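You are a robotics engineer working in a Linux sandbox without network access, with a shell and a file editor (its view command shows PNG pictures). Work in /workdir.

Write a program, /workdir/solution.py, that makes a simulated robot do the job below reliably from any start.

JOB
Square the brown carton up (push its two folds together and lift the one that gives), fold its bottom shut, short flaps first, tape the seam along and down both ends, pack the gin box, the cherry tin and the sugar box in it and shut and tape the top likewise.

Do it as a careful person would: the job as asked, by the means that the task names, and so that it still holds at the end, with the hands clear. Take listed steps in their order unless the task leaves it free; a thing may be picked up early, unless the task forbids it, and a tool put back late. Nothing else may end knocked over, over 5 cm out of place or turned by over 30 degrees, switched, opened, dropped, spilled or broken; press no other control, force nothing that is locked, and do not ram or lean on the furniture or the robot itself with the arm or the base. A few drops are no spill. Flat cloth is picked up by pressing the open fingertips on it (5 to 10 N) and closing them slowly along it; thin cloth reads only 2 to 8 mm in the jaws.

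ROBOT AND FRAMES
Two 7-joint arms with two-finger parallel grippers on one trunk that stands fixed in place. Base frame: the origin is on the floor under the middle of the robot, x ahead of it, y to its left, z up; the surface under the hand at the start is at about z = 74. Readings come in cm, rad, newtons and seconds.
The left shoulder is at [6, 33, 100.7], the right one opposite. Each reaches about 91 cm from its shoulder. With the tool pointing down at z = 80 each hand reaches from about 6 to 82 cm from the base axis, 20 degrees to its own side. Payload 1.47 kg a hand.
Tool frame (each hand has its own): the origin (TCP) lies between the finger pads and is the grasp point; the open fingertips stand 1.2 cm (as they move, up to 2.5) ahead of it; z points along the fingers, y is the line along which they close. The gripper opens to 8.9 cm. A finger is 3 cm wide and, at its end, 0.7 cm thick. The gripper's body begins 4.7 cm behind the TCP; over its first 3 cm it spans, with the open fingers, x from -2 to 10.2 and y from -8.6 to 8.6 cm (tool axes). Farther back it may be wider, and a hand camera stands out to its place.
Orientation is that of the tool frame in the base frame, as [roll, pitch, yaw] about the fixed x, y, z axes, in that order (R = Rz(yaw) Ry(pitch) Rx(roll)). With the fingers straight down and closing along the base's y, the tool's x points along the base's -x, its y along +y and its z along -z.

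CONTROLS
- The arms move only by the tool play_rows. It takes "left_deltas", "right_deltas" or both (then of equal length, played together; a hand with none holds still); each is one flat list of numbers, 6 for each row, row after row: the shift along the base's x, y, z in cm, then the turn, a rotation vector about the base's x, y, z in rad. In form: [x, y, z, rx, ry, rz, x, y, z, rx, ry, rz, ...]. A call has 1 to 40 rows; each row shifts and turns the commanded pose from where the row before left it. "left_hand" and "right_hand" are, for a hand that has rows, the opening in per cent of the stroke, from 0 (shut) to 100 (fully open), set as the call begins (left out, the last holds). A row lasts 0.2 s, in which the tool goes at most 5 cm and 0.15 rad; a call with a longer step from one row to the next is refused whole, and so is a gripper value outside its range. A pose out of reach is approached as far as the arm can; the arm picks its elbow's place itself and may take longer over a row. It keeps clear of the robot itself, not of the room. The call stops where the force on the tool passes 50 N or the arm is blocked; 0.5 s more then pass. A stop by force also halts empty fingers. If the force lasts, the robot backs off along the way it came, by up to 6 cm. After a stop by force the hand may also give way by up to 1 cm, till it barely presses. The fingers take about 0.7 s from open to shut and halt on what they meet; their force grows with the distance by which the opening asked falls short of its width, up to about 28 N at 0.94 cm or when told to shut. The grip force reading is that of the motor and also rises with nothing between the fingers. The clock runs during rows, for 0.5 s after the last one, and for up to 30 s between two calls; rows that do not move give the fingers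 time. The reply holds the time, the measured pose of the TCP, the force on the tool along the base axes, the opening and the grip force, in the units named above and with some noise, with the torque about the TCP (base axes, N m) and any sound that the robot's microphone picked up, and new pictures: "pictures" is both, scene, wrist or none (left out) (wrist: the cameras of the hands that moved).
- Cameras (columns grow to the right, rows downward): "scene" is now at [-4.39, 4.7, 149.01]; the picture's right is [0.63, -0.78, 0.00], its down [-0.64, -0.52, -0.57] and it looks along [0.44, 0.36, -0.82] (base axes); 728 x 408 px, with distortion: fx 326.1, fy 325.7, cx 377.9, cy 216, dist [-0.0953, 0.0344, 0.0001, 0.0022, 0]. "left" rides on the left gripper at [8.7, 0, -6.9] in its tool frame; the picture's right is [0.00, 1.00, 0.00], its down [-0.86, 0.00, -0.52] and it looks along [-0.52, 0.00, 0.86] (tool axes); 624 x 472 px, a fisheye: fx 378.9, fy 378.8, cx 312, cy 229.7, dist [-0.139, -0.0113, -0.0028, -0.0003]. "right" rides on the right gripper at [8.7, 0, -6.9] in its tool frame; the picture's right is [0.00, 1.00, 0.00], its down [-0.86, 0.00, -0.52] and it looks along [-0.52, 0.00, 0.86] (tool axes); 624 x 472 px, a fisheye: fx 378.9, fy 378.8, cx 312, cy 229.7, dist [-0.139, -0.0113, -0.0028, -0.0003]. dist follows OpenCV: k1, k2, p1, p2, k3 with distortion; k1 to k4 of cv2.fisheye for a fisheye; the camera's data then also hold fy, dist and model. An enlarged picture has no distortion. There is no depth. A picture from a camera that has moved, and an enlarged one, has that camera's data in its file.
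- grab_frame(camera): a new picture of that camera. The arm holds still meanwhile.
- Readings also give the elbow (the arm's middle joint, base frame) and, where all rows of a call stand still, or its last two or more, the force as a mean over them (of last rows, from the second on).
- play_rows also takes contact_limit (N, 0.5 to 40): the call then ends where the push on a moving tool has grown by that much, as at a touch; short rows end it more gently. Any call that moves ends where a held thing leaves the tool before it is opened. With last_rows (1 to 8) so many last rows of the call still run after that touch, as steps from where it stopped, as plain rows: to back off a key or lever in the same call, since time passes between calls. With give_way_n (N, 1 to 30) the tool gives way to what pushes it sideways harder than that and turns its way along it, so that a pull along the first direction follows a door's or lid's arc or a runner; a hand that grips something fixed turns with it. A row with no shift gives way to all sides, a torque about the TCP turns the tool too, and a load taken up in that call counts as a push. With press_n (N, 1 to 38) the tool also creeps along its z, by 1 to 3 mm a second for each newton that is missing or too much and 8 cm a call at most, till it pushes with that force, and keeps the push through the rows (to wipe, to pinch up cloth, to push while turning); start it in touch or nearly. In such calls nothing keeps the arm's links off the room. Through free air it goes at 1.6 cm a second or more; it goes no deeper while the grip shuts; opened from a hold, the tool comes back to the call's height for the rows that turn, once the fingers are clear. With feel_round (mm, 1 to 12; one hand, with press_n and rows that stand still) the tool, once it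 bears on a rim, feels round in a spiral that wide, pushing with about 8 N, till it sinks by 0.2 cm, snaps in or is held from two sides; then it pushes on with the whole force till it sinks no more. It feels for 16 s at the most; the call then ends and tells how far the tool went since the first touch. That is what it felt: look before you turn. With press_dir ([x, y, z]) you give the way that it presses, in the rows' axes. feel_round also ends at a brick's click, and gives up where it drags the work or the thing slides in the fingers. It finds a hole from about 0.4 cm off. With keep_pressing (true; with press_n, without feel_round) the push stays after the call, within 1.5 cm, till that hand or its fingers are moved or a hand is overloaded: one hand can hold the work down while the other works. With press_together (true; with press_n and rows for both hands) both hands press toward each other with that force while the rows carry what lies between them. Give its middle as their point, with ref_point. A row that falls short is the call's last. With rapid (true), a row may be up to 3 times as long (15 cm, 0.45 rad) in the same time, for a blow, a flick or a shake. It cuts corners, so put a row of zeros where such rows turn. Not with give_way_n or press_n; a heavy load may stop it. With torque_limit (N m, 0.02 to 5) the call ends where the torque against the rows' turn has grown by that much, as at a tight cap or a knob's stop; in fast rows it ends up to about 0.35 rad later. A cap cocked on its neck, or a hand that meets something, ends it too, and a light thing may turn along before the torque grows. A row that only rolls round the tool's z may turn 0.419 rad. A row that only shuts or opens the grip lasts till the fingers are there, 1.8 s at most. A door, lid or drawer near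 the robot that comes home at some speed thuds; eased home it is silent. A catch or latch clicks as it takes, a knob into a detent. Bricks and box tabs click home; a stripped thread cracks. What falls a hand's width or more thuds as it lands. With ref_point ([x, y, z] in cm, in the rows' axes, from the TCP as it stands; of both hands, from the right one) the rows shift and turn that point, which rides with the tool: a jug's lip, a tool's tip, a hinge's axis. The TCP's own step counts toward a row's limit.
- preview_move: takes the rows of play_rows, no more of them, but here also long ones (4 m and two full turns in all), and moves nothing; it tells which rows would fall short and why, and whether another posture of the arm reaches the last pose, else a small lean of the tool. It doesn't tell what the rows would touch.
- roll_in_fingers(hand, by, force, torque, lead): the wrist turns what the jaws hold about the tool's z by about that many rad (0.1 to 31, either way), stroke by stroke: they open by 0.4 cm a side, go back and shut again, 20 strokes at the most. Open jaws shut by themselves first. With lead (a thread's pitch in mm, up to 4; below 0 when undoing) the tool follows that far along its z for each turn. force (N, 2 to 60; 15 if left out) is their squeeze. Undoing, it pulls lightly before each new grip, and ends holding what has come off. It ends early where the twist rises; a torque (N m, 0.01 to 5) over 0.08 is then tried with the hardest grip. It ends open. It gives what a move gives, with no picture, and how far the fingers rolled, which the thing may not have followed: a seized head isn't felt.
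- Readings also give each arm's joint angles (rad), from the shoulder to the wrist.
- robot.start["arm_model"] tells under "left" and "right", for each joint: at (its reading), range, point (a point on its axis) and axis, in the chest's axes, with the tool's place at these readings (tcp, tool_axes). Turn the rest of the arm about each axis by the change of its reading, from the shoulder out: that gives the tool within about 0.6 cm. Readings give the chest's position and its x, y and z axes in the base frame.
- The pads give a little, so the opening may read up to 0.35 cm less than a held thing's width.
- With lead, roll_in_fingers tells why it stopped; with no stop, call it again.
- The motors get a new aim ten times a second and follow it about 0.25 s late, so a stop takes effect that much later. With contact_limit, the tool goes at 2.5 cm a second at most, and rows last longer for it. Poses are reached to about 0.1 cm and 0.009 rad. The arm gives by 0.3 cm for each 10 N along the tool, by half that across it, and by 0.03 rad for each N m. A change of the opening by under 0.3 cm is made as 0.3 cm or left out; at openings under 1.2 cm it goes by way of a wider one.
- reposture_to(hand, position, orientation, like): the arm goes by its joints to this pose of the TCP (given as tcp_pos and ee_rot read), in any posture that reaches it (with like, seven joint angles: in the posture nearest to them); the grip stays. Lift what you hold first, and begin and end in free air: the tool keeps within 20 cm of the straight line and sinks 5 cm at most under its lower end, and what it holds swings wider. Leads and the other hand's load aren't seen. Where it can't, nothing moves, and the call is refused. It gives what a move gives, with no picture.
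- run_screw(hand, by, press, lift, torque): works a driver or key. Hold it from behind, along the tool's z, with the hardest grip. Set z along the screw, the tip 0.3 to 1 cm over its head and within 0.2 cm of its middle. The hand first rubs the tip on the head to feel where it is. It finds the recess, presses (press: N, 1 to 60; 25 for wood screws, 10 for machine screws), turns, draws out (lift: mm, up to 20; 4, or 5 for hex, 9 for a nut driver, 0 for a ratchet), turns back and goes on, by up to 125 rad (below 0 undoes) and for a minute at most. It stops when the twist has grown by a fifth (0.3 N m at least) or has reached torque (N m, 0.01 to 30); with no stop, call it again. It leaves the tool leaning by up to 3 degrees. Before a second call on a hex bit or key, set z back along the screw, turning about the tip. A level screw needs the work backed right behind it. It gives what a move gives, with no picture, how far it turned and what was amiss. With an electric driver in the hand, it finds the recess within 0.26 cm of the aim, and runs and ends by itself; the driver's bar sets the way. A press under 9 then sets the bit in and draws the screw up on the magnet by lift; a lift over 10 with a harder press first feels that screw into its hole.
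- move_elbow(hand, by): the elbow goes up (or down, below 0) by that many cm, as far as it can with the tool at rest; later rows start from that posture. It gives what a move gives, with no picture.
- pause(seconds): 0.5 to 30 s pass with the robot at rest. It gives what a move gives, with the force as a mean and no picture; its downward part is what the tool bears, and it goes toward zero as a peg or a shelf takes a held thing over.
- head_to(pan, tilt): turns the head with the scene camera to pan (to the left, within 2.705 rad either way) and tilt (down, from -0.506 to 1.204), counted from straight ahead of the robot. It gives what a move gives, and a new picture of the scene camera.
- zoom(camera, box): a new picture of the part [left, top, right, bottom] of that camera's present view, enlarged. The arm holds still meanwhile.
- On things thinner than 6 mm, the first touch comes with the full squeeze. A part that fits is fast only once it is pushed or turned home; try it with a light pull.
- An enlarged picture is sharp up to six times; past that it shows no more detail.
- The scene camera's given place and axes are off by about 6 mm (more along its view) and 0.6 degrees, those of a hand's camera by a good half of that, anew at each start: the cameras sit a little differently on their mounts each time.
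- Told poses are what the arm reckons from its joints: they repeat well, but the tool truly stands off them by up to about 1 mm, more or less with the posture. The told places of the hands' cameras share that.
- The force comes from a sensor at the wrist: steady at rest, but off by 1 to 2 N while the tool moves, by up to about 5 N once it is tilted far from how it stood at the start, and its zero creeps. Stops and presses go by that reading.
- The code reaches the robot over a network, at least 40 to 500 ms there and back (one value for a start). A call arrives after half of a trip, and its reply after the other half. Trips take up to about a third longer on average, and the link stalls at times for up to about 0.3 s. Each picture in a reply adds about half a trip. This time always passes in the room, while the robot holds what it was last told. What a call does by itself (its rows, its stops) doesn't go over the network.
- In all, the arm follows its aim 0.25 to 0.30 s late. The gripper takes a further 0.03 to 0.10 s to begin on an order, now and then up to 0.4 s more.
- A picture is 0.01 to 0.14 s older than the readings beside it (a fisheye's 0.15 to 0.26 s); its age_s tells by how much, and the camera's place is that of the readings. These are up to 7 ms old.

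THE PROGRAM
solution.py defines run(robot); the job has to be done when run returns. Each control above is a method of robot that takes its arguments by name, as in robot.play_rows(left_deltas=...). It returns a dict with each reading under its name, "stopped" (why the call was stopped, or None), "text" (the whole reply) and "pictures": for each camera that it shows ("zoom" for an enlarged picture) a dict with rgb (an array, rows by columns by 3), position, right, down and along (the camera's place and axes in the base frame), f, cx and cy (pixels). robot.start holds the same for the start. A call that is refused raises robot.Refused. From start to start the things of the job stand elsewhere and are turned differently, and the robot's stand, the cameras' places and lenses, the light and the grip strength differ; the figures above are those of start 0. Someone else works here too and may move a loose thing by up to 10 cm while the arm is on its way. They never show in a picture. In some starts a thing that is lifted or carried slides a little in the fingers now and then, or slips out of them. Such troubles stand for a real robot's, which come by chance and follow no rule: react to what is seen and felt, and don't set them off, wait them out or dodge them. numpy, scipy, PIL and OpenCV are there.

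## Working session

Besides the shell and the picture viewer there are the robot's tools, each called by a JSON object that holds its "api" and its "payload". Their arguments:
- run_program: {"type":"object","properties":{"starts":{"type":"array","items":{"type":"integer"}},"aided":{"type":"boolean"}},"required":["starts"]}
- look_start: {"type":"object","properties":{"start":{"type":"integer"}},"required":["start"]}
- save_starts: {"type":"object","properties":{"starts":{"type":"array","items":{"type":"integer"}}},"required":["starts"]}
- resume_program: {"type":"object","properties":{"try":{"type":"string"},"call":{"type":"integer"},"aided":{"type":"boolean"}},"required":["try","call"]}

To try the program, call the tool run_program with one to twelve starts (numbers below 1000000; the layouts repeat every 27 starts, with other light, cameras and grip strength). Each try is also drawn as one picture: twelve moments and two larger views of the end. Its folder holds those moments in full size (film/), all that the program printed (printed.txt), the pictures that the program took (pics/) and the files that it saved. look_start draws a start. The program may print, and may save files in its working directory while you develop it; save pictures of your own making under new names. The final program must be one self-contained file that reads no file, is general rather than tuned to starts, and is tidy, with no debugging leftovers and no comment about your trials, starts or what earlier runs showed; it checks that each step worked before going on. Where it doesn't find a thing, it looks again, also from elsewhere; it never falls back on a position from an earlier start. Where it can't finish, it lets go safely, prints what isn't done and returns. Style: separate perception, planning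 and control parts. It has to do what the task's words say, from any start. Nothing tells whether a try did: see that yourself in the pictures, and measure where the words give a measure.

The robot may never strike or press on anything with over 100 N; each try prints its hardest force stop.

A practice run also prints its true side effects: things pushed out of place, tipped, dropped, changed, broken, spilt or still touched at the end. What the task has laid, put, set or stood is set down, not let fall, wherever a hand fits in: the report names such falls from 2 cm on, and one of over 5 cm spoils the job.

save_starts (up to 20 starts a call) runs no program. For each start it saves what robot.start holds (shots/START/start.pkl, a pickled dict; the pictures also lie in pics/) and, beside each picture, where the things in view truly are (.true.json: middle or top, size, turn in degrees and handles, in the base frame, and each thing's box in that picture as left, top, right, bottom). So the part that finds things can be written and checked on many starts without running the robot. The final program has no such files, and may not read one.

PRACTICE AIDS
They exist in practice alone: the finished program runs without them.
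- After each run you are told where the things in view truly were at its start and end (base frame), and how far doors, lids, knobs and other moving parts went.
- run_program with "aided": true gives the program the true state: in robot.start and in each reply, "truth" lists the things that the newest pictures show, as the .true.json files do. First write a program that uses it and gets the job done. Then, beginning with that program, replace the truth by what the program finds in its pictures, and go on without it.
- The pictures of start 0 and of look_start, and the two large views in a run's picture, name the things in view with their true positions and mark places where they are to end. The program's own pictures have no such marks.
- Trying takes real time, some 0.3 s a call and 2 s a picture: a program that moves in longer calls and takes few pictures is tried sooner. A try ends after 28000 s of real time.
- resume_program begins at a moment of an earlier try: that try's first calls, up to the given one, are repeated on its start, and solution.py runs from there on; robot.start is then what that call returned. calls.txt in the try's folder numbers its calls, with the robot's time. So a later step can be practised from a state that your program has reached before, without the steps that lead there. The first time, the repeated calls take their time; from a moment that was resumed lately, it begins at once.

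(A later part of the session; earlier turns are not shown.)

```bash
cd /workdir; cat src/p3_plan.py
```

```text
# ================================================================ planning: poses of the hands
# A plan is a dict of stages, in their order; a stage gives each hand that moves in it a list of poses.

STROKE = 8.9
SIDES = {'left': 1, 'right': -1}
PARK = {'left': (np.array([23.0, 32.0, 116.0]), frame(-Z, heading(-15))),
        'right': (np.array([23.0, -33.0, 116.0]), frame(-Z, heading(15)))}
FOLD = 20.0    # from the flat carton's middle to each fold


def ways_of(plan):
    return {hand: [pose for stage in plan.values() for pose in stage.get(hand, ())]
            for hand in HANDS if any(hand in stage for stage in plan.values())}


def both(pose, values):
    """A stage in which each hand goes through pose(hand, value)."""
    return {hand: [pose(hand, value) for value in values] for hand in HANDS}


def ahead(width):
    """How far the fingertips stand ahead of the TCP."""
    return np.sqrt(30.25 - (width / 2 - 0.87) ** 2) - 3


def hand_points(pose, width):
    """Corners of the fingers, knuckles, body and camera."""
    knuckle = [np.interp(width, (0, 3.5, 6.3, 8.9), v) for v in ((5.1, 6.7, 7.8, 8.6), (-4, -4.7, -5.6, -6.8))]
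    parts = [block((4.6, 10.2, 0), (0, 0, -4.7)), block((7.4, 8.4, 0), (0, 0, -15.5)),
             block((2.3, 3.4, 3.7), (-4.65, 0, -10.15)), block((3.3, 3.6, 3.2), (8.95, 0, -8.1))]
    for side in (1, -1):
        parts += [block((breadth, 1.3, 3), (0, side * (width / 2 + 0.65), ahead(width) - 2.4)) for breadth in (1, 3)]
        parts += [block((3, 0.6, 0), (0, side * (width / 2 + 0.3), ahead(width))),
                  block((1.4, 0, 0), (0, side * knuckle[0], knuckle[1]))]
    return pose[0] + np.vstack(parts) @ pose[1].T


def pointing(spot, hand, lean, pitch):
    """Where the fingers point: down, pitched forward, with the hand leaning out to its own side."""
    return (spot.along * sin(pitch) - Z * cos(pitch)) * cos(lean) - spot.across * SIDES[hand] * sin(lean)


def outward(spot, hand, lean, pitch):
    return frame(pointing(spot, hand, lean, pitch), spot.across * SIDES[hand])


def touch(point, tool, width=0.0, x=0.0, y=0.0):
    """The pose that has the fingertips' place (x, y) at the point."""
    return point - tool @ (x, y, ahead(width)), tool


def stand(point, tool, width=0.0, y=0.0):
    """The pose that has the fingertips' lower edge at the point's height."""
    return touch(point + Z * 1.5 * abs(tool[2, 0]), tool, width, y=y)


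def raised(pose, rise, top):
    """The pose raised by up to rise, toward having the fingers at the height top, and drawn in if it is far out."""
    by = np.clip(top - hand_points(pose, 4)[:, 2].min(), 0, rise)
    return shifted(pose, (Z - X * np.interp(pose[0][0], (48, 58), (0, 0.4))) * by)


@dataclass
class Swing:
    """A move by the joints, from the start pose to the end pose in the posture; margin is the room that it leaves."""
    margin: float
    start: tuple
    end: tuple
    posture: np.ndarray


def plan_swing(arm, pose, now, way, room, obstacles):
    """A swing to the start of the way: straight there if that is clear of the obstacles, else higher up."""
    top, options = TABLE + max(bulk.top for bulk in obstacles) + 6, []
    for rise in (0, 8, 16):
        start, end = raised(pose, rise, top), raised(way[0], rise, top)
        on_rise, q = arm.follow(now[None], [pose, start], room)
        on_way, on_swing, posture = arm.best_posture([end] + way, room, q[0], obstacles)
        lost = max(0.0, min(arm.margin(now[None], room)[0], 1) - on_rise[0])
        options.append(Swing(min(on_way + 1, on_swing - lost), start, end, posture))
        if options[-1].margin > min(2.0, on_way):
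            break
    return max(options, key=lambda swing: swing.margin)


def plan_route(arm, pose, now, way, room, obstacles, resting):
    """One swing to the start of the way or, if that leaves more room, two by way of the resting pose."""
    direct = plan_swing(arm, pose, now, way, room, obstacles)
    if direct.margin < 1:
        out = plan_swing(arm, pose, now, [resting], room, obstacles)
        back = plan_swing(arm, resting, out.posture, way, room, obstacles)
        if min(out.margin, back.margin) > direct.margin + 0.7:
            return [out, back]
    return [direct]


def lifted(pose, top):
    """The pose raised straight up till the fingers are at the height top, if they are lower."""
    return shifted(pose, Z * max(0.0, top - hand_points(pose, 4)[:, 2].min()))


def relieved(pose, force):
    """The pose moved a little away from what pushes on it from the side."""
    push = at_height(force, 0)
    return shifted(pose, unit(push) * 2 if np.linalg.norm(push) > 5 else 0)


def look_pose(points, room, bearing_of_camera, obstacles):
    x, y, _ = np.mean(points, 0)
    height = max(29, 10 + max(bulk.top for bulk in obstacles))
    return np.array([np.clip(x, 35, 55), min(y, room.left - 16), TABLE + height]), frame(-Z, heading(bearing_of_camera))


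def plan_slide(spot, target, pitch):
    """Both hands press on the flat carton and slide it to the target."""
    def pose(hand, at, height):
        return stand(at.world((-2, 14 * SIDES[hand], height)), frame(pointing(at, hand, 8, pitch), at.along))
    return dict(over=both(lambda hand, _: pose(hand, spot, 14), [0]),
                near=both(lambda hand, _: pose(hand, spot, 5), [0]),
                down=both(lambda hand, _: pose(hand, spot, 1.4), [0]),
                slide=both(lambda hand, share: pose(hand, spot.toward(target, share), 1.0), (0.25, 0.5, 0.75, 1)),
                up=both(lambda hand, _: pose(hand, target, 14), [0]))


def plan_square(spot, pitch):
    """The hands push the folds together and the right one lifts its fold. It then bends the walls on
    to their stop, from where they spring back to square."""
    def left(angle, inward=0.0, height=0.0):
        lean = max(10, angle - 54)
        tool = frame(pointing(spot, 'left', lean, 0), spot.along)
        return touch(spot.world((0, FOLD - shift(angle) - inward, 0.05 + 1.2 * sin(lean) + height)), tool, y=0.6)

    def shift(angle):
        return PUSHED * (1 - cos(min(angle, 80)))

    def right(angle, inward=0.0, height=0.0):
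        lean = np.interp(angle, (50, 80), (1, -12))
        tool = frame(pointing(spot, 'right', lean, 0), spot.along) @ turn(Y, pitch * min(angle / 100, 1))
        corner = (0, -4 - shift(angle) - 16 * cos(angle) + inward, 0.7 + 16 * sin(angle) + height)
        return touch(spot.world(corner) + tool[:, 2] * 0.85, tool, y=-0.6)

    def stage(angles, inward, height):
        return dict(left=[left(a, inward(a)) for a in angles], right=[right(a, inward(a), height(a)) for a in angles])

    return dict(over=dict(left=[left(2, -1.2, 13)], right=[right(2, -1.2, 13)]),
                near=dict(left=[left(2, -1.2, 4.5)], right=[right(2, -1.2, 4.5)]),
                down=dict(left=[left(2, -1.2)], right=[right(2, -1.2)]),
                push=stage([2], lambda a: 1.6, lambda a: 0),
                lift=stage((6, 12, 20, 30, 40), lambda a: np.interp(a, (12, 30), (1.6, 0.8)), lambda a: 0),
                rise=stage((50, 60, 70, 80), lambda a: cos(a), lambda a: (40 - a) / 100),
                leave=dict(left=[left(80, -2, 1), left(80, -5, 16)]),
                bend=dict(right=[right(a, 0, -0.5) for a in (85, 90, 100, 110, 120, 128, 136)]),
                back=dict(right=[right(a, -1, 1.2) for a in (125, 112, 100, 90)] + [right(80, -4, 7)]))


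PUSHED = 11.0


def squared_spot(spot):
    return Spot(*spot.world((0, FOLD + 1 - PUSHED * (1 - cos(80)) - 12, 0))[:2], spot.yaw)


def plan_tip(shape, spot, target, pitch):
    """Both hands clamp the carton from the sides, tip it a quarter turn forward and set it down at the target."""
    def pose(hand, share, gap_to_wall, lift=0.0):
        at = spot.toward(target, share)
        points = (shape.points - Z * shape.height) @ turn(Y, 90 * share).T
        point = at.world((0, SIDES[hand] * (shape.half[1] + SKIN + gap_to_wall), lift - points[:, 2].min()))
        return touch(point, outward(at, hand, 24, pitch - 90 * share), CLAMP, x=-1.5)
    return dict(over=both(lambda hand, _: pose(hand, 0, 4, 12), [0]),
                down=both(lambda hand, _: pose(hand, 0, 1.5), [0]),
                clamp=both(lambda hand, _: pose(hand, 0, -0.6), [0]),
                turn=both(lambda hand, share: pose(hand, share, -0.6, 1.5), np.linspace(0, 1, 10)),
                lower=both(lambda hand, _: pose(hand, 1, -0.6, 0.05), [0]),
                release=both(lambda hand, _: pose(hand, 1, 1.0, 0.05), [0]),
                up=both(lambda hand, _: pose(hand, 1, 5, 7), [0]))


CLAMP = 5.0


def on_flap(shape, spot, hand, angle, radius, lift):
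    """A point of the flap on the hand's side, with the flap bent inward by the angle; lift is out of its outer face."""
    out = spot.across * SIDES[hand]
    hinge = shape.middle(spot) + out * shape.half[1] + Z * (SHORT_HINGE if shape.half[1] == LONG else LONG_HINGE)
    return hinge + (Z * cos(angle) - out * sin(angle)) * radius + (Z * sin(angle) + out * cos(angle)) * lift


def flap_stages(pose, angles, back):
    """The hands bend their flaps through the angles, let them spring back along their arc and leave."""
    return dict(over=both(lambda hand, a: shifted(pose(hand, a), Z * 5), angles[:1]), down=both(pose, angles[:1]),
                bend=both(pose, angles[1:]), back=both(pose, back),
                up=both(lambda hand, a: shifted(pose(hand, a), Z * 6), back[-1:]))


def plan_short_flaps(shape, spot, pitch, deepest):
    def pose(hand, angle):
        point = on_flap(shape, spot, hand, angle, 6, 0.2) - spot.along * pitch / 10
        return touch(point, outward(spot, hand, 8.5, pitch), x=-1.1)
    return flap_stages(pose, (-25, 0, 20, 40, 60, 75, 90, deepest - 10, deepest), (deepest - 12, 85, 65))


def plan_long_flaps(shape, spot, pitch):
    def pose(hand, angle):
        tool = outward(spot, hand, 28, pitch)
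        if angle < 62:
            return touch(on_flap(shape, spot, hand, angle, 7, SKIN), tool, x=-1.45)
        return touch(on_flap(shape, spot, hand, angle, 4.1, SKIN), tool, x=1.45)
    return flap_stages(pose, (-18, 0, 15, 30, 45, 61.9, 75, 90, 98), (80, 61.9, 45, 30))


def plan_pin(shape, spot):
    """The open left hand spans the gap between the short flaps and holds both down."""
    def stage(*heights):
        return dict(left=[touch(shape.middle(spot) + spot.across * 3.5 + Z * (SHORT_HINGE + height),
                                outward(spot, 'left', 12, 0), STROKE, x=1.45) for height in heights])
    return dict(over=stage(12), near=stage(3), down=stage(-0.6), up=stage(12))


def plan_long_flap(shape, spot, hand, pitch, sink=0.0):
    """One hand takes a long flap round by its edge. It bears down on it, by sink, so that the carton cannot slide."""
    def pose(angle, height=0.0):
        tool = outward(spot, hand, np.interp(angle, (0, 62), (10, 28)), pitch)
        radius, place = (FLAP, 0) if angle < 62 else (6.5, 1.45)
        point = on_flap(shape, spot, hand, angle, radius, SKIN) - spot.along * 7
        return touch(point + Z * (height - sink * np.interp(angle, (15, 60), (1, 0))), tool, x=place)
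    return dict(over={hand: [pose(0, 4)]}, down={hand: [pose(0, 0.2)]},
                bend={hand: [pose(angle) for angle in (10, 20, 30, 40, 50, 60, 75, 91)]},
                back={hand: [pose(75), pose(60, 0.3), pose(45, 0.8)]}, up={hand: [pose(45, 6)]})


def plan_turn(shape, spot, target, pitch):
    """The right hand pinches the flap that is to end on the right and turns the carton to the target."""
    def pose(share, lift):
        at = spot.toward(target, share)
        tool = frame(pointing(at, 'right', 0, pitch), at.along)
        return touch(on_flap(shape, at, 'right', 0, FLAP - 2.4, 0) + Z * lift, tool)
    return dict(over=dict(right=[pose(0, 6)]), down=dict(right=[pose(0, 0)]),
                turn=dict(right=[pose(share, 0.5) for share in np.linspace(0, 1, 9)] + [pose(1, 0)]),
                up=dict(right=[pose(1, 6)]))


def plan_hold(shape, spot, pitch):
    """The left hand holds both long flaps down at the near end; later, the carton beside the seam."""
    def seam(height, width):
        tool = frame(pointing(spot, 'left', 0, pitch), spot.along)
        return stand(spot.world((-9.7, 0, shape.top + height)), tool, width)

    def side(height):
        tool = frame(pointing(spot, 'left', 27, pitch / 2), spot.along)
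        return stand(spot.world((-1, 6.2, shape.top + height)), tool, y=-0.6)
    return dict(over=dict(left=[seam(9, 6)]), down=dict(left=[seam(5.5, 6), seam(2, 6)]), shut=dict(left=[seam(0, 4)]),
                lift=dict(left=[seam(3, 4)]), aside=dict(left=[side(3), side(0.6)]), up=dict(left=[side(8)]))


GRASP, GRASP_AXES = np.array([4.4, 0, -0.2]), frame((1, 0, -1), (1, 0, 1))    # the hand, from the gun's handle
GUN_LOAD = Load([(((13, 2.6, 0) - GRASP) @ GRASP_AXES, 5.5), (((22, -2.5, 0) - GRASP) @ GRASP_AXES, 3.5)], Z @ GRASP_AXES)
ROLLER, ROLLER_RADIUS = np.array([23.6, -3.3, 0.3]), 1.1


def gun_axes(spot, lean):
    """The gun nose down over the seam, with its handle leaning toward the robot."""
    nose = spot.along * sin(lean) - Z * cos(lean)
    return np.column_stack([nose, np.cross(nose, spot.across), -spot.across])


def gun_give(axes):
    """How far the roller gives way (cm) for each newton on it."""
    return axes @ np.diag([0.03, 0.22, 0.22]) @ axes.T


def gun_pose(roller, axes):
    """The hand's pose that has the roller at its place; a leaning gun sags under its own weight."""
    sag = -0.7 * axes[2, 1] * axes[:, 1]
    return roller - sag + axes @ (GRASP - ROLLER), axes @ GRASP_AXES


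@dataclass
class Mark:
    """A place on the roller's way: the card's point and normal, the gun's axes and how hard it presses."""
    point: np.ndarray
    normal: np.ndarray
    axes: np.ndarray
    force: float

    def hovering(self, off, by=np.zeros(3)):
        return gun_pose(self.point + self.normal * (ROLLER_RADIUS + off) + by, self.axes)

    def pressing(self, error):
        return self.hovering(0, error - gun_give(self.axes) @ self.normal * self.force)


def seam_track(shape, spot):
    """The roller's way up the far wall, along the seam and down the near wall, where the gun tilts to cut."""
    end = LONG + SKIN

    def mark(along, depth, slope, lean, force):
        return Mark(spot.world((along, 0, shape.top - depth)), spot.along * cos(slope) + Z * sin(slope),
                    gun_axes(spot, lean), force)
    return dict(far_wall=[mark(end, depth, 0, 7, 4.3) for depth in (5.4, 3, 0.7)],
                far_edge=[mark(end, 0.3, 0, 7, 4.3), mark(end - 0.25, 0.2, 30, 8, 4.5), mark(end - 0.25, 0.15, 60, 10, 5)],
                start=[mark(end - 0.6, 0, 90, 12, 7), mark(9.5, 0, 90, 12, 8), mark(6.5, 0, 90, 12, 8)],
                seam=[mark(3, 0, 90, 20, 6), mark(-2, 0, 90, 32, 5.5), mark(-7, 0, 90, 44, 5), mark(1 - end, 0, 90, 50, 5)],
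                near_edge=[mark(0.1 - end, 0.05, 100, 50, 5), mark(0.1 - end, 0.1, 125, 50, 4.5),
                           mark(0.1 - end, 0.1, 150, 50, 4.5), mark(-end, 0.2, 175, 50, 4.3)],
                near_wall=[mark(-end, depth, 180, 50, 4.3) for depth in (0.8, 2.2, 3.8, 5.4)],
                cut=[mark(-end, 5.2, 180, lean, 3.2) for lean in (45, 42, 39, 36, 33)]
                + [mark(-end, 4.6, 180, lean, 4.3) for lean in (42, 37, 32, 28)])


def plan_gun(gun, room):
    """The right hand takes the tape gun up, or lays it down."""
    def stage(*heights):
        axes = np.column_stack([gun.along, gun.across, Z]) @ GRASP_AXES
        return dict(right=[(gun.world(GRASP + Z * (2.9 + height)), axes) for height in heights])
    high = shifted(stage(22)['right'][0], X * min(0, room.back - 20 - gun.world(GRASP)[0]))
    return dict(over=dict(right=[high] + stage(10)['right']), near=stage(6), down=stage(0.7),
                up=dict(right=stage(3, 10)['right'] + [high]))


def plan_tape(shape, spot):
    """The right hand carries the tape gun over the carton, from beside it and back to there."""
    track = seam_track(shape, spot)
    first, last, aside = track['far_wall'][0], track['cut'][2], spot.across * -15
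    stages = dict(slanted=[track['near_wall'][-1].hovering(-14, aside + Z * 14)],
                  upright=[first.hovering(-4, aside + Z * 11)],
                  above=[first.hovering(2, Z * 8)], enter=[first.hovering(1.5, Z * 4), first.hovering(1.0)],
                  tape=[mark.hovering(0) for mark in (track['start'][0], *track['seam'][::3], track['near_wall'][-1], last)],
                  leave=[last.hovering(2.5), last.hovering(2.5, Z * 11), last.hovering(-10, aside + Z * 12)])
    return {name: dict(right=way) for name, way in stages.items()}


def tape_targets(room, obstacles):
    """Places for taping, the likeliest first: far from the robot the seam has to point at the right shoulder's side."""
    x = max(room.front + 11.5, min(50, room.back - 20))
    y, yaw = np.interp(x, (42, 54, 62), (10, 4, -4)), (51 - x) * 1.2
    targets = [Spot(x, y + dy, yaw + swing) for dy in (0, -3, 3, -6, 6, 9) for swing in (0, -8, 8)]
    return [t for t in targets if clearance(t.world(footprint(LONG, SHORT)), obstacles) > 3] or targets


def footprint(along, across):
    return np.array([(x, y, 0.5) for x in np.linspace(-along, along, 14) for y in np.linspace(-across, across, 21)])


def flat_target(spot, room, obstacles):
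    """Where the flat carton has to lie for the hands to have room at its folds."""
    rim = footprint(13.1, FOLD)
    origin = Spot(0, 0, 0)
    down = plan_square(origin, 0)['down']
    hands = origin.local(np.vstack([hand_points(down['left'][0], 0), hand_points(down['right'][0], 0)]))
    room_now = min(clearance(spot.world(rim), obstacles), 1.0)
    best_x = max(room.front + 8, min(48, room.back - 18))

    def worth(target):
        way = min(clearance(spot.toward(target, share).world(rim), obstacles) for share in (0.25, 0.5, 0.75, 1))
        return (min(clearance(target.world(hands), obstacles), 2) + 5 * min(way - room_now, 0)
                - 0.1 * max(abs(target.x - best_x) - 3, 0) - 0.03 * max(abs(target.yaw) - 8, 0)
                - 0.01 * target.distance(spot) - 0.2 * (target is not spot))

    return max([spot] + [Spot(x, spot.y + dy, spot.yaw * share) for x in np.linspace(spot.x, best_x, 4)
                         for dy in range(-8, 9) for share in (1, 0.6, 0.3, 0)], key=worth)


# How each good is held: how far off its middle, and how far the hand leans toward its camera.
HOLDS = {'gin box': (-1.4, 0), 'cherry tin': (0, 22), 'sugar box': (1.5, 0)}
# Their places on the carton's floor (along, across, bearing of the camera), in the order of packing.
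# The hand fits between the carton's walls only aslant, which sets this pattern.
SLOTS = {'gin box': (-0.9, 0.7, 228), 'cherry tin': (-7.75, 2.25, -36), 'sugar box': (6.6, -2.6, 135)}
MIRRORS = (-1, 1), (-1, -1), (1, 1), (1, -1)    # the ways round in which it can lie
GRIPS = {GUN: 2.2, **{name: size[1] for name, size in GOODS.items()}}    # the opening that each thing reads
REACHES = {None: 3, GUN: 20, **dict.fromkeys(GOODS, 5)}                  # and how far down from the fingers it may reach
FLOOR, CARRY = 0.72, 23.5    # heights over the table: the carton's floor, and the foot of a good on its way in


def hold_pose(name, spot, height=0.0):
    """The left hand round a good, with its camera toward the spot's x."""
    offset, lean = HOLDS[name]
    tool = frame(-Z * cos(lean) - spot.along * sin(lean), spot.along)
    return touch(spot.world((offset, 0, 1.6 + sin(lean) + height)) + tool[:, 2] * 0.7, tool, GOODS[name][1])


def grasps(name, spot, obstacles, needed):
    """The ways round in which the open hand has the needed room at a good, the handiest first."""
    length, width, _ = GOODS[name]
    yaws = range(-150, 180, 20) if length == width else (spot.yaw, spot.yaw + 180)
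    spots = [Spot(spot.x, spot.y, wrap(yaw)) for yaw in sorted(yaws, key=lambda yaw: abs(wrap(yaw + 60)))]
    return [s for s in spots if clearance(hand_points(hold_pose(name, s), width + 1.5), obstacles) > needed]


def plan_pick(name, grasp):
    high = hold_pose(name, Spot(min(grasp.x, 60), grasp.y - 2, grasp.yaw), CARRY)
    return dict(over=dict(left=[high, hold_pose(name, grasp, 9)]), near=dict(left=[hold_pose(name, grasp, 4.2)]),
                down=dict(left=[hold_pose(name, grasp)]), up=dict(left=[hold_pose(name, grasp, 9), high]))


def slot(name, spot, mirror):
    along, across, camera = SLOTS[name]
    flip = np.array([*mirror, 0])
    return Spot(*spot.world(flip * (along, across, 0))[:2], spot.yaw + bearing(flip * heading(camera)))


def plan_place(name, spot, mirror):
    def stage(height):
        return dict(left=[hold_pose(name, slot(name, spot, mirror), height)])
    return dict(over=stage(CARRY), near=stage(19.5), down=stage(FLOOR - 0.1), up=stage(CARRY))


def plan_drag(name, spot, target, pitch):
    """The left hand, with its slim side toward the window, presses on a good and slides it to the target."""
    tool = frame(pointing(Spot(0, 0, 0), 'right', 8, pitch), -Y)
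    corner = -np.sign(tool[2, :2]) * (1.45, 0.5)

    def pose(share, height):
        return touch(spot.toward(target, share).foot + Z * (GOODS[name][2] + height), tool, x=corner[0], y=corner[1])
    shares = np.linspace(0, 1, 2 + int(spot.distance(target) / 6))[1:]
    return dict(over=dict(left=[shifted(pose(0, 20), X * min(0, 64 - spot.x) - Y * 3), pose(0, 8)]),
                near=dict(left=[pose(0, 3)]), down=dict(left=[pose(0, 0.4)]),
                slide=dict(left=[pose(share, 0) for share in shares]), up=dict(left=[pose(1, 8), pose(1, 20)]))


def drag_targets(name, spot, room, obstacles):
    """The places in easy reach to which a good can slide in a straight line, the nearest first."""
    length, width, _ = GOODS[name]
    rim = drum(width / 2, 0, Z) if length == width else footprint(length / 2, width / 2)
    needed = min(clearance(spot.world(rim), obstacles) - 0.1, 1.0)
    targets = [Spot(x, y, spot.yaw) for x in np.arange(room.front + 6, 68, 2.0) for y in room.left - np.arange(10, 30, 2.0)]
    for target in sorted(targets, key=spot.distance):
        way = np.vstack([spot.toward(target, share).world(rim) for share in np.linspace(0.1, 1, 10)])
        if spot.distance(target) > 3 and clearance(way, obstacles) > needed:
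            yield target


def clear_target(x, y, half, obstacles):
    """The place nearest to (x, y), along y, where the carton leaves the hands room beside it."""
    targets = [Spot(x, y + dy, 0) for dy in (0, 3, -3, 6, -6, 9, -9)]
    return max(targets, key=lambda target: min(clearance(target.world(footprint(*half)), obstacles), 5))


def folding_target(room, obstacles):
    return clear_target(max(room.front + 9, 46), room.left - 46, (SHORT, LONG), obstacles)


def packing_target(room, obstacles):
    return clear_target(max(room.front + 10, min(46, room.back - 21)), room.left - 42, (LONG, SHORT), obstacles)
```

```bash
cd /workdir; sed -n 1,330p src/p5_job.py
```

```text
# ================================================================ the job

class Job:
    """The steps of the job. Each can be begun anew after a Trouble."""

    def __init__(self, robot):
        self.hands, self.eyes = Hands(robot), Eyes(robot)
        self.shape, self.spot = FLAT, None    # the carton
        self.things = {}                      # where the goods and the tape gun lie, or were taken from
        self.packed, self.mirror = [], None   # the goods in the carton, and which way round their pattern lies

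    @property
    def room(self):
        return self.hands.room

    # ---- getting about

    def obstacles(self):
        """What an arm has to stay out of when it swings: the low things on the table, and the carton."""
        out = [Bulk(Spot(self.room.front + 45, 0, 0), (50, 200), 6)]
        if self.spot is not None:
            size = np.abs(self.shape.points).max(0)
            out.append(Bulk(self.spot, size[:2], size[2]))
        return out

    def swing(self, hand, way):
        self.hands.swing(hand, way, self.obstacles())

    def park(self, *hands):
        for hand in hands or HANDS:
            if gap(self.hands.aim[hand], PARK[hand])[0] > 2 and self.hands.holds(hand) != GUN:
                self.swing(hand, [PARK[hand]])

    def choose(self, plan, choices):
        """The first choice whose plan leaves the arms enough room, or else the one that leaves most."""
        margins = []
        for choice in choices:
            margins.append(self.hands.margin(ways_of(plan(choice))))
            if margins[-1] > 3:
                break
        log('choose', np.array(margins))
        return choices[int(np.argmax(margins))]

    def approach(self, plan, choices):
        """Brings the hands to the start of the best plan(choice), for where the carton is then; gives the choice."""
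        for _ in range(3):
            choice = self.choose(plan, choices)
            ways = ways_of(plan(choice))
            for hand in HANDS:
                if hand not in ways:
                    self.park(hand)
            for hand, way in ways.items():
                self.swing(hand, way)
            expected = self.spot
            self.find_carton()
            start = {hand: way[:1] for hand, way in ways_of(plan(choice)).items()}
            off = max(gap(self.hands.aim[hand], way[0])[0] for hand, way in start.items())
            if off < 4 and abs(self.spot.yaw - expected.yaw) < 10:
                if off > 0.6:
                    self.hands.move(start)
                return choice
        raise Trouble('the carton does not stay in its place')

    def withdraw(self):
        """Lets go of the carton and takes the hands clear of it."""
        hands = self.hands
        top = TABLE + max(bulk.top for bulk in self.obstacles())
        for hand in HANDS:
            if not hands.holds(hand) and hands.width(hand) < 1:
                hands.grip(hand, 2)
        hands.move({hand: [relieved(hands.aim[hand], hands.force(hand))] for hand in HANDS})
        hands.ease({hand: [lifted(hands.aim[hand], top + REACHES[hands.holds(hand)])] for hand in HANDS}, 20)
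        self.park()

    def let_go(self):
        """Sets down whatever the hands hold and takes them away."""
        for action in (self.withdraw, self.put_good_back, self.put_gun_back, self.park):
            try:
                action()
            except Trouble as trouble:
                print(f'While letting go: {trouble}.')

    # ---- looking

    def look(self, shape, near, reach=11, swing=30):
        box = near.world(block(np.ptp(shape.points, axis=0) + (2 * reach, 2 * reach, 0), shape.points.mean(0)))
        return fit(self.eyes.head(box), shape, near, reach, swing, self.hands.balls())

    def look_at_table(self):
        return self.eyes.head(block((66, 100, 6), (self.room.front + 23, self.room.left - 43, TABLE + 3)))

    def find_carton(self):
        match = self.look(self.shape, self.spot)
        if match.quality < 0.75:
            self.park()
            match = self.look(self.shape, self.spot, 20, 80)
        check(self, match.spot, match.quality)
        if match.quality < 0.6:
            self.eyes.turn_head()
            raise Trouble('the carton is not to be seen in the shape that it should have')
        self.spot = match.spot

    def confirm(self, after, target):
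        """Makes sure that the carton has taken on the shape after, near the target."""
        new, old = self.look(after, target), self.look(self.shape, self.spot)
        log('confirm', new.spot, new.quality, old.quality, old.cover / new.cover)
        if old.cover > 1.05 * new.cover:
            raise Trouble('the carton has stayed as it was')
        self.shape, self.spot = after, new.spot if new.quality > 0.75 else target

    def look_round(self):
        """Takes note of things that have been moved."""
        view = self.look_at_table()
        for name, spot in self.things.items():
            match = fit(view, SHAPES[name], spot, 12, 45)
            if match.quality > 0.8 and match.spot.distance(spot) > 1:
                log('MOVED', name, spot, match.spot, match.quality)
                self.things[name] = match.spot

    def views_for(self, name):
        """Views in which to search for a thing: from the head, then from above the likeliest places."""
        self.park()
        yield self.look_at_table()
        hand = 'right' if name == GUN else 'left'
        for spot in (self.things[name], self.spot):
            self.swing(hand, [look_pose([spot.foot], self.room, -90 * SIDES[hand], self.obstacles())])
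            self.hands.grip(hand, STROKE)
            yield self.eyes.wrist(hand)

    def find(self, name):
        """Searches for a thing that is not where it was."""
        for view in self.views_for(name):
            match = find_thing(view, name, self.room, 16)
            log('find', name, match.spot, match.quality)
            if match.quality > 0.65:
                self.things[name] = match.spot
                return
        raise Trouble(f'the {name} is not to be seen')

    def sight(self, hand, name):
        """Looks at a thing from the hand that hovers over it. True if it still lies about where it was thought to."""
        expected = self.things[name]
        match = fit(self.eyes.wrist(hand), SHAPES[name], expected, 3, 12)
        log('sight', name, expected, match.spot, match.quality)
        if match.quality < 0.75:
            self.find(name)
            return False
        self.things[name] = match.spot
        return match.spot.distance(expected) < 1.5

    def find_all(self):
        """Finds the table, the flat carton, the goods and the tape gun with the head camera."""
        room = self.hands.room = find_room(self.eyes.head())
        view = self.look_at_table()
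        for name in SHAPES:
            match = find_thing(view, name, room)
            if match.quality < 0.55:
                raise Trouble(f'the {name} is not to be seen')
            self.things[name] = match.spot
        near = search(view, FLAT, (room.front - 8, room.back), (room.left - 80, room.left - 10))
        self.spot = fit(view, FLAT, near, 6, 45).spot
        return [('scene', view, name, middle_of(name, spot)) for name, spot in self.things.items()]

    def survey(self):
        """Finds everything, and sets the cameras right by seeing the same things from several sides."""
        self.park()
        self.eyes.fix = dict.fromkeys(self.eyes.fix, np.zeros(6))
        self.eyes.turn_head()
        sightings, first = self.find_all(), dict(self.things)
        for hand, names in (('left', GOODS), ('right', [GUN])):
            for camera_side in (90, -90):
                points = [middle_of(name, first[name]) for name in names]
                self.swing(hand, [look_pose(points, self.room, camera_side, self.obstacles())])
                self.hands.grip(hand, STROKE)
                view = self.eyes.wrist(hand)
                for name in names:
                    match = fit(view, SHAPES[name], first[name], 5, 10)
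                    if match.quality > 0.8:
                        sightings.append((hand, view, name, middle_of(name, match.spot)))
            self.park(hand)
        sightings += self.find_all()
        if any(first[name].distance(spot) > 1 for name, spot in self.things.items()):
            raise Trouble('something was moved while the cameras were being set')
        log('sightings', len(sightings))
        self.eyes.fix = calibrate(sightings)
        self.find_all()
        check_all(self)

    # ---- making up the carton

    def slide_flat(self):
        """Slides the flat carton to where the hands have room at its folds."""
        hands = self.hands
        for _ in range(2):
            target = flat_target(self.spot, self.room, bulks(self.things))
            log('flat', self.spot, target)
            if target is self.spot:
                return
            planned_from = self.spot
            pitch = self.approach(lambda pitch: plan_slide(self.spot, target, pitch), (0, 10, 20))
            if self.spot.distance(planned_from) < 2:
                plan = plan_slide(self.spot, target, pitch)
                hands.move(plan['near'], grip=dict(left=0, right=0))
                hands.ease(plan['down'])
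                hands.drag(plan['slide'], 6)
                hands.move(plan['up'])
                self.spot = target
                self.find_carton()
            self.look_round()

    def square(self):
        hands = self.hands
        self.slide_flat()
        planned_from = self.spot
        pitch = self.approach(lambda pitch: plan_square(self.spot, pitch), (0, 6, 12, 18))
        if self.spot.distance(planned_from) > 2:
            raise Trouble('the carton was moved')
        plan = plan_square(self.spot, pitch)
        hands.move(plan['near'], grip=dict(left=0, right=0))
        hands.ease(plan['down'])
        zero = hands.forces()
        hands.move(plan['push'], step=0.5)
        show(hands, 'push')
        if min((hands.force(hand) - zero[hand]) @ self.spot.across * SIDES[hand] for hand in HANDS) < 10:
            raise Trouble('the folds are not between the hands')
        hands.ease(plan['lift'], 14, step=1.0)
        show(hands, 'lift')
        for stage, step in (('rise', 1.0), ('leave', 2.0), ('bend', 1.0)):
            hands.move(plan[stage], step)
        show(hands, 'bend')
        hands.wait(6)
        hands.move(plan['back'], step=2)
        self.confirm(Carton(LYING, OPEN, OPEN), squared_spot(self.spot))

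    def tip(self, after, target):
        """Tips the carton a quarter turn forward; after is its shape then."""
        hands = self.hands
        pitch = self.approach(lambda pitch: plan_tip(self.shape, self.spot, target, pitch), (60, 70, 50, 78, 42))
        plan = plan_tip(self.shape, self.spot, target, pitch)
        hands.ease(plan['down'], grip=dict(left=CLAMP, right=CLAMP))
        zero = hands.forces()
        hands.move(plan['clamp'], step=0.5)
        show(hands, 'clamp')
        if min((hands.force(hand) - zero[hand]) @ self.spot.across * SIDES[hand] for hand in HANDS) < 4:
            raise Trouble('the carton is not between the hands')
        hands.move(plan['turn'], step=2, turn_step=0.1)
        hands.move(plan['lower'], step=0.5)
        show(hands, 'lower')
        hands.move(plan['release'], step=0.6)
        hands.move(plan['up'])
        self.confirm(after, target)

    def stand_up(self):
        self.look_round()
        self.tip(Carton(CROSSWISE, OPEN, OPEN), folding_target(self.room, bulks(self.things)))

    def bend_flaps(self, plan_for, dwell, flaps):
        """Both hands bend a pair of flaps at once."""
        hands = self.hands
        plan = plan_for(self.approach(plan_for, (0, 5, 10)))
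        hands.ease(plan['down'], grip=dict(left=0, right=0))
        zero = hands.forces()
        hands.ease(plan['bend'], 25, step=0.9)
        show(hands, 'bent'); truth(hands)
        if min(hands.force(hand)[2] - zero[hand][2] for hand in HANDS) < 1.5:
            raise Trouble('a flap was missed')
        hands.wait(dwell)
        hands.move(plan['back'], step=1.5)
        hands.move(plan['up'])
        self.shape = self.shape.with_flaps(flaps)

    def fold_short_flaps(self):
        """Bends them well past level, as far as the goods allow, since they spring back."""
        deepest = 112 if self.packed else 130
        self.bend_flaps(lambda pitch: plan_short_flaps(self.shape, self.spot, pitch, deepest), 4, SHORTS_FOLDED)

    def fold_long_flaps(self):
        self.bend_flaps(lambda pitch: plan_long_flaps(self.shape, self.spot, pitch), 0.5, FOLDED)

    def fold_long_flap(self, hand):
        """Folds one long flap of the full carton; under the first, the other hand holds the short flaps down."""
        hands, first = self.hands, hand == 'right'

        def plan_for(pitch):
            plan = plan_long_flap(self.shape, self.spot, hand, pitch)
            return {**plan, 'pin': ways_of(plan_pin(self.shape, self.spot))} if first else plan
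        pitch = self.approach(plan_for, (12, 20, 4))
        pin = plan_pin(self.shape, self.spot)
        if first:
            hands.move(pin['near'], grip=dict(left=STROKE))
            hands.ease(pin['down'], 15)
            show(hands, 'pinned')
        hands.ease(plan_for(pitch)['down'], grip={hand: 0})
        zero = hands.forces()
        plan = plan_long_flap(self.shape, self.spot, hand, pitch, hands.press([hand], -Z, 11, 1.4)[hand] - 0.2)
        hands.ease(plan['bend'], 16, step=0.8)
        show(hands, 'bent'); truth(hands)
        if hands.force(hand)[2] - zero[hand][2] < 1.5:
            raise Trouble('a flap was missed')
        hands.wait(2)
        hands.move(plan['back'], step=1.5)
        hands.move(plan['up'])
        if first:
            hands.move(pin['up'])
        self.shape = self.shape.with_flaps(ONE_LONG_FOLDED if first else FOLDED)

    def turn(self, stance, target):
        """Turns the carton a quarter round by a long flap, into the stance."""
        hands = self.hands
        if self.shape.stance is not stance:
            self.shape = Carton(stance, self.shape.flaps, self.shape.other_flaps)
            self.spot = Spot(self.spot.x, self.spot.y, self.spot.yaw - 90)
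        pitch = self.approach(lambda pitch: plan_turn(self.shape, self.spot, target, pitch), (0, 12, 24))
        plan = plan_turn(self.shape, self.spot, target, pitch)
        hands.grip('right', 4)
        hands.ease(plan['down'])
        if not 0.15 < hands.grip('right', 0) < 0.8:
            raise Trouble('the flap is not between the fingers')
        self.spot = self.spot.toward(target, 0.5)
        hands.move(plan['turn'], step=1.5, turn_step=0.1)
        show(hands, 'turned')
        hands.grip('right', 3)
        hands.move(plan['up'])
        self.spot = target
        self.find_carton()
        if self.spot.distance(target) > 3 or abs(self.spot.yaw - target.yaw) > 10:
            raise Trouble('the carton has not turned with the hand')

    def turn_for_taping(self):
        self.look_round()
```

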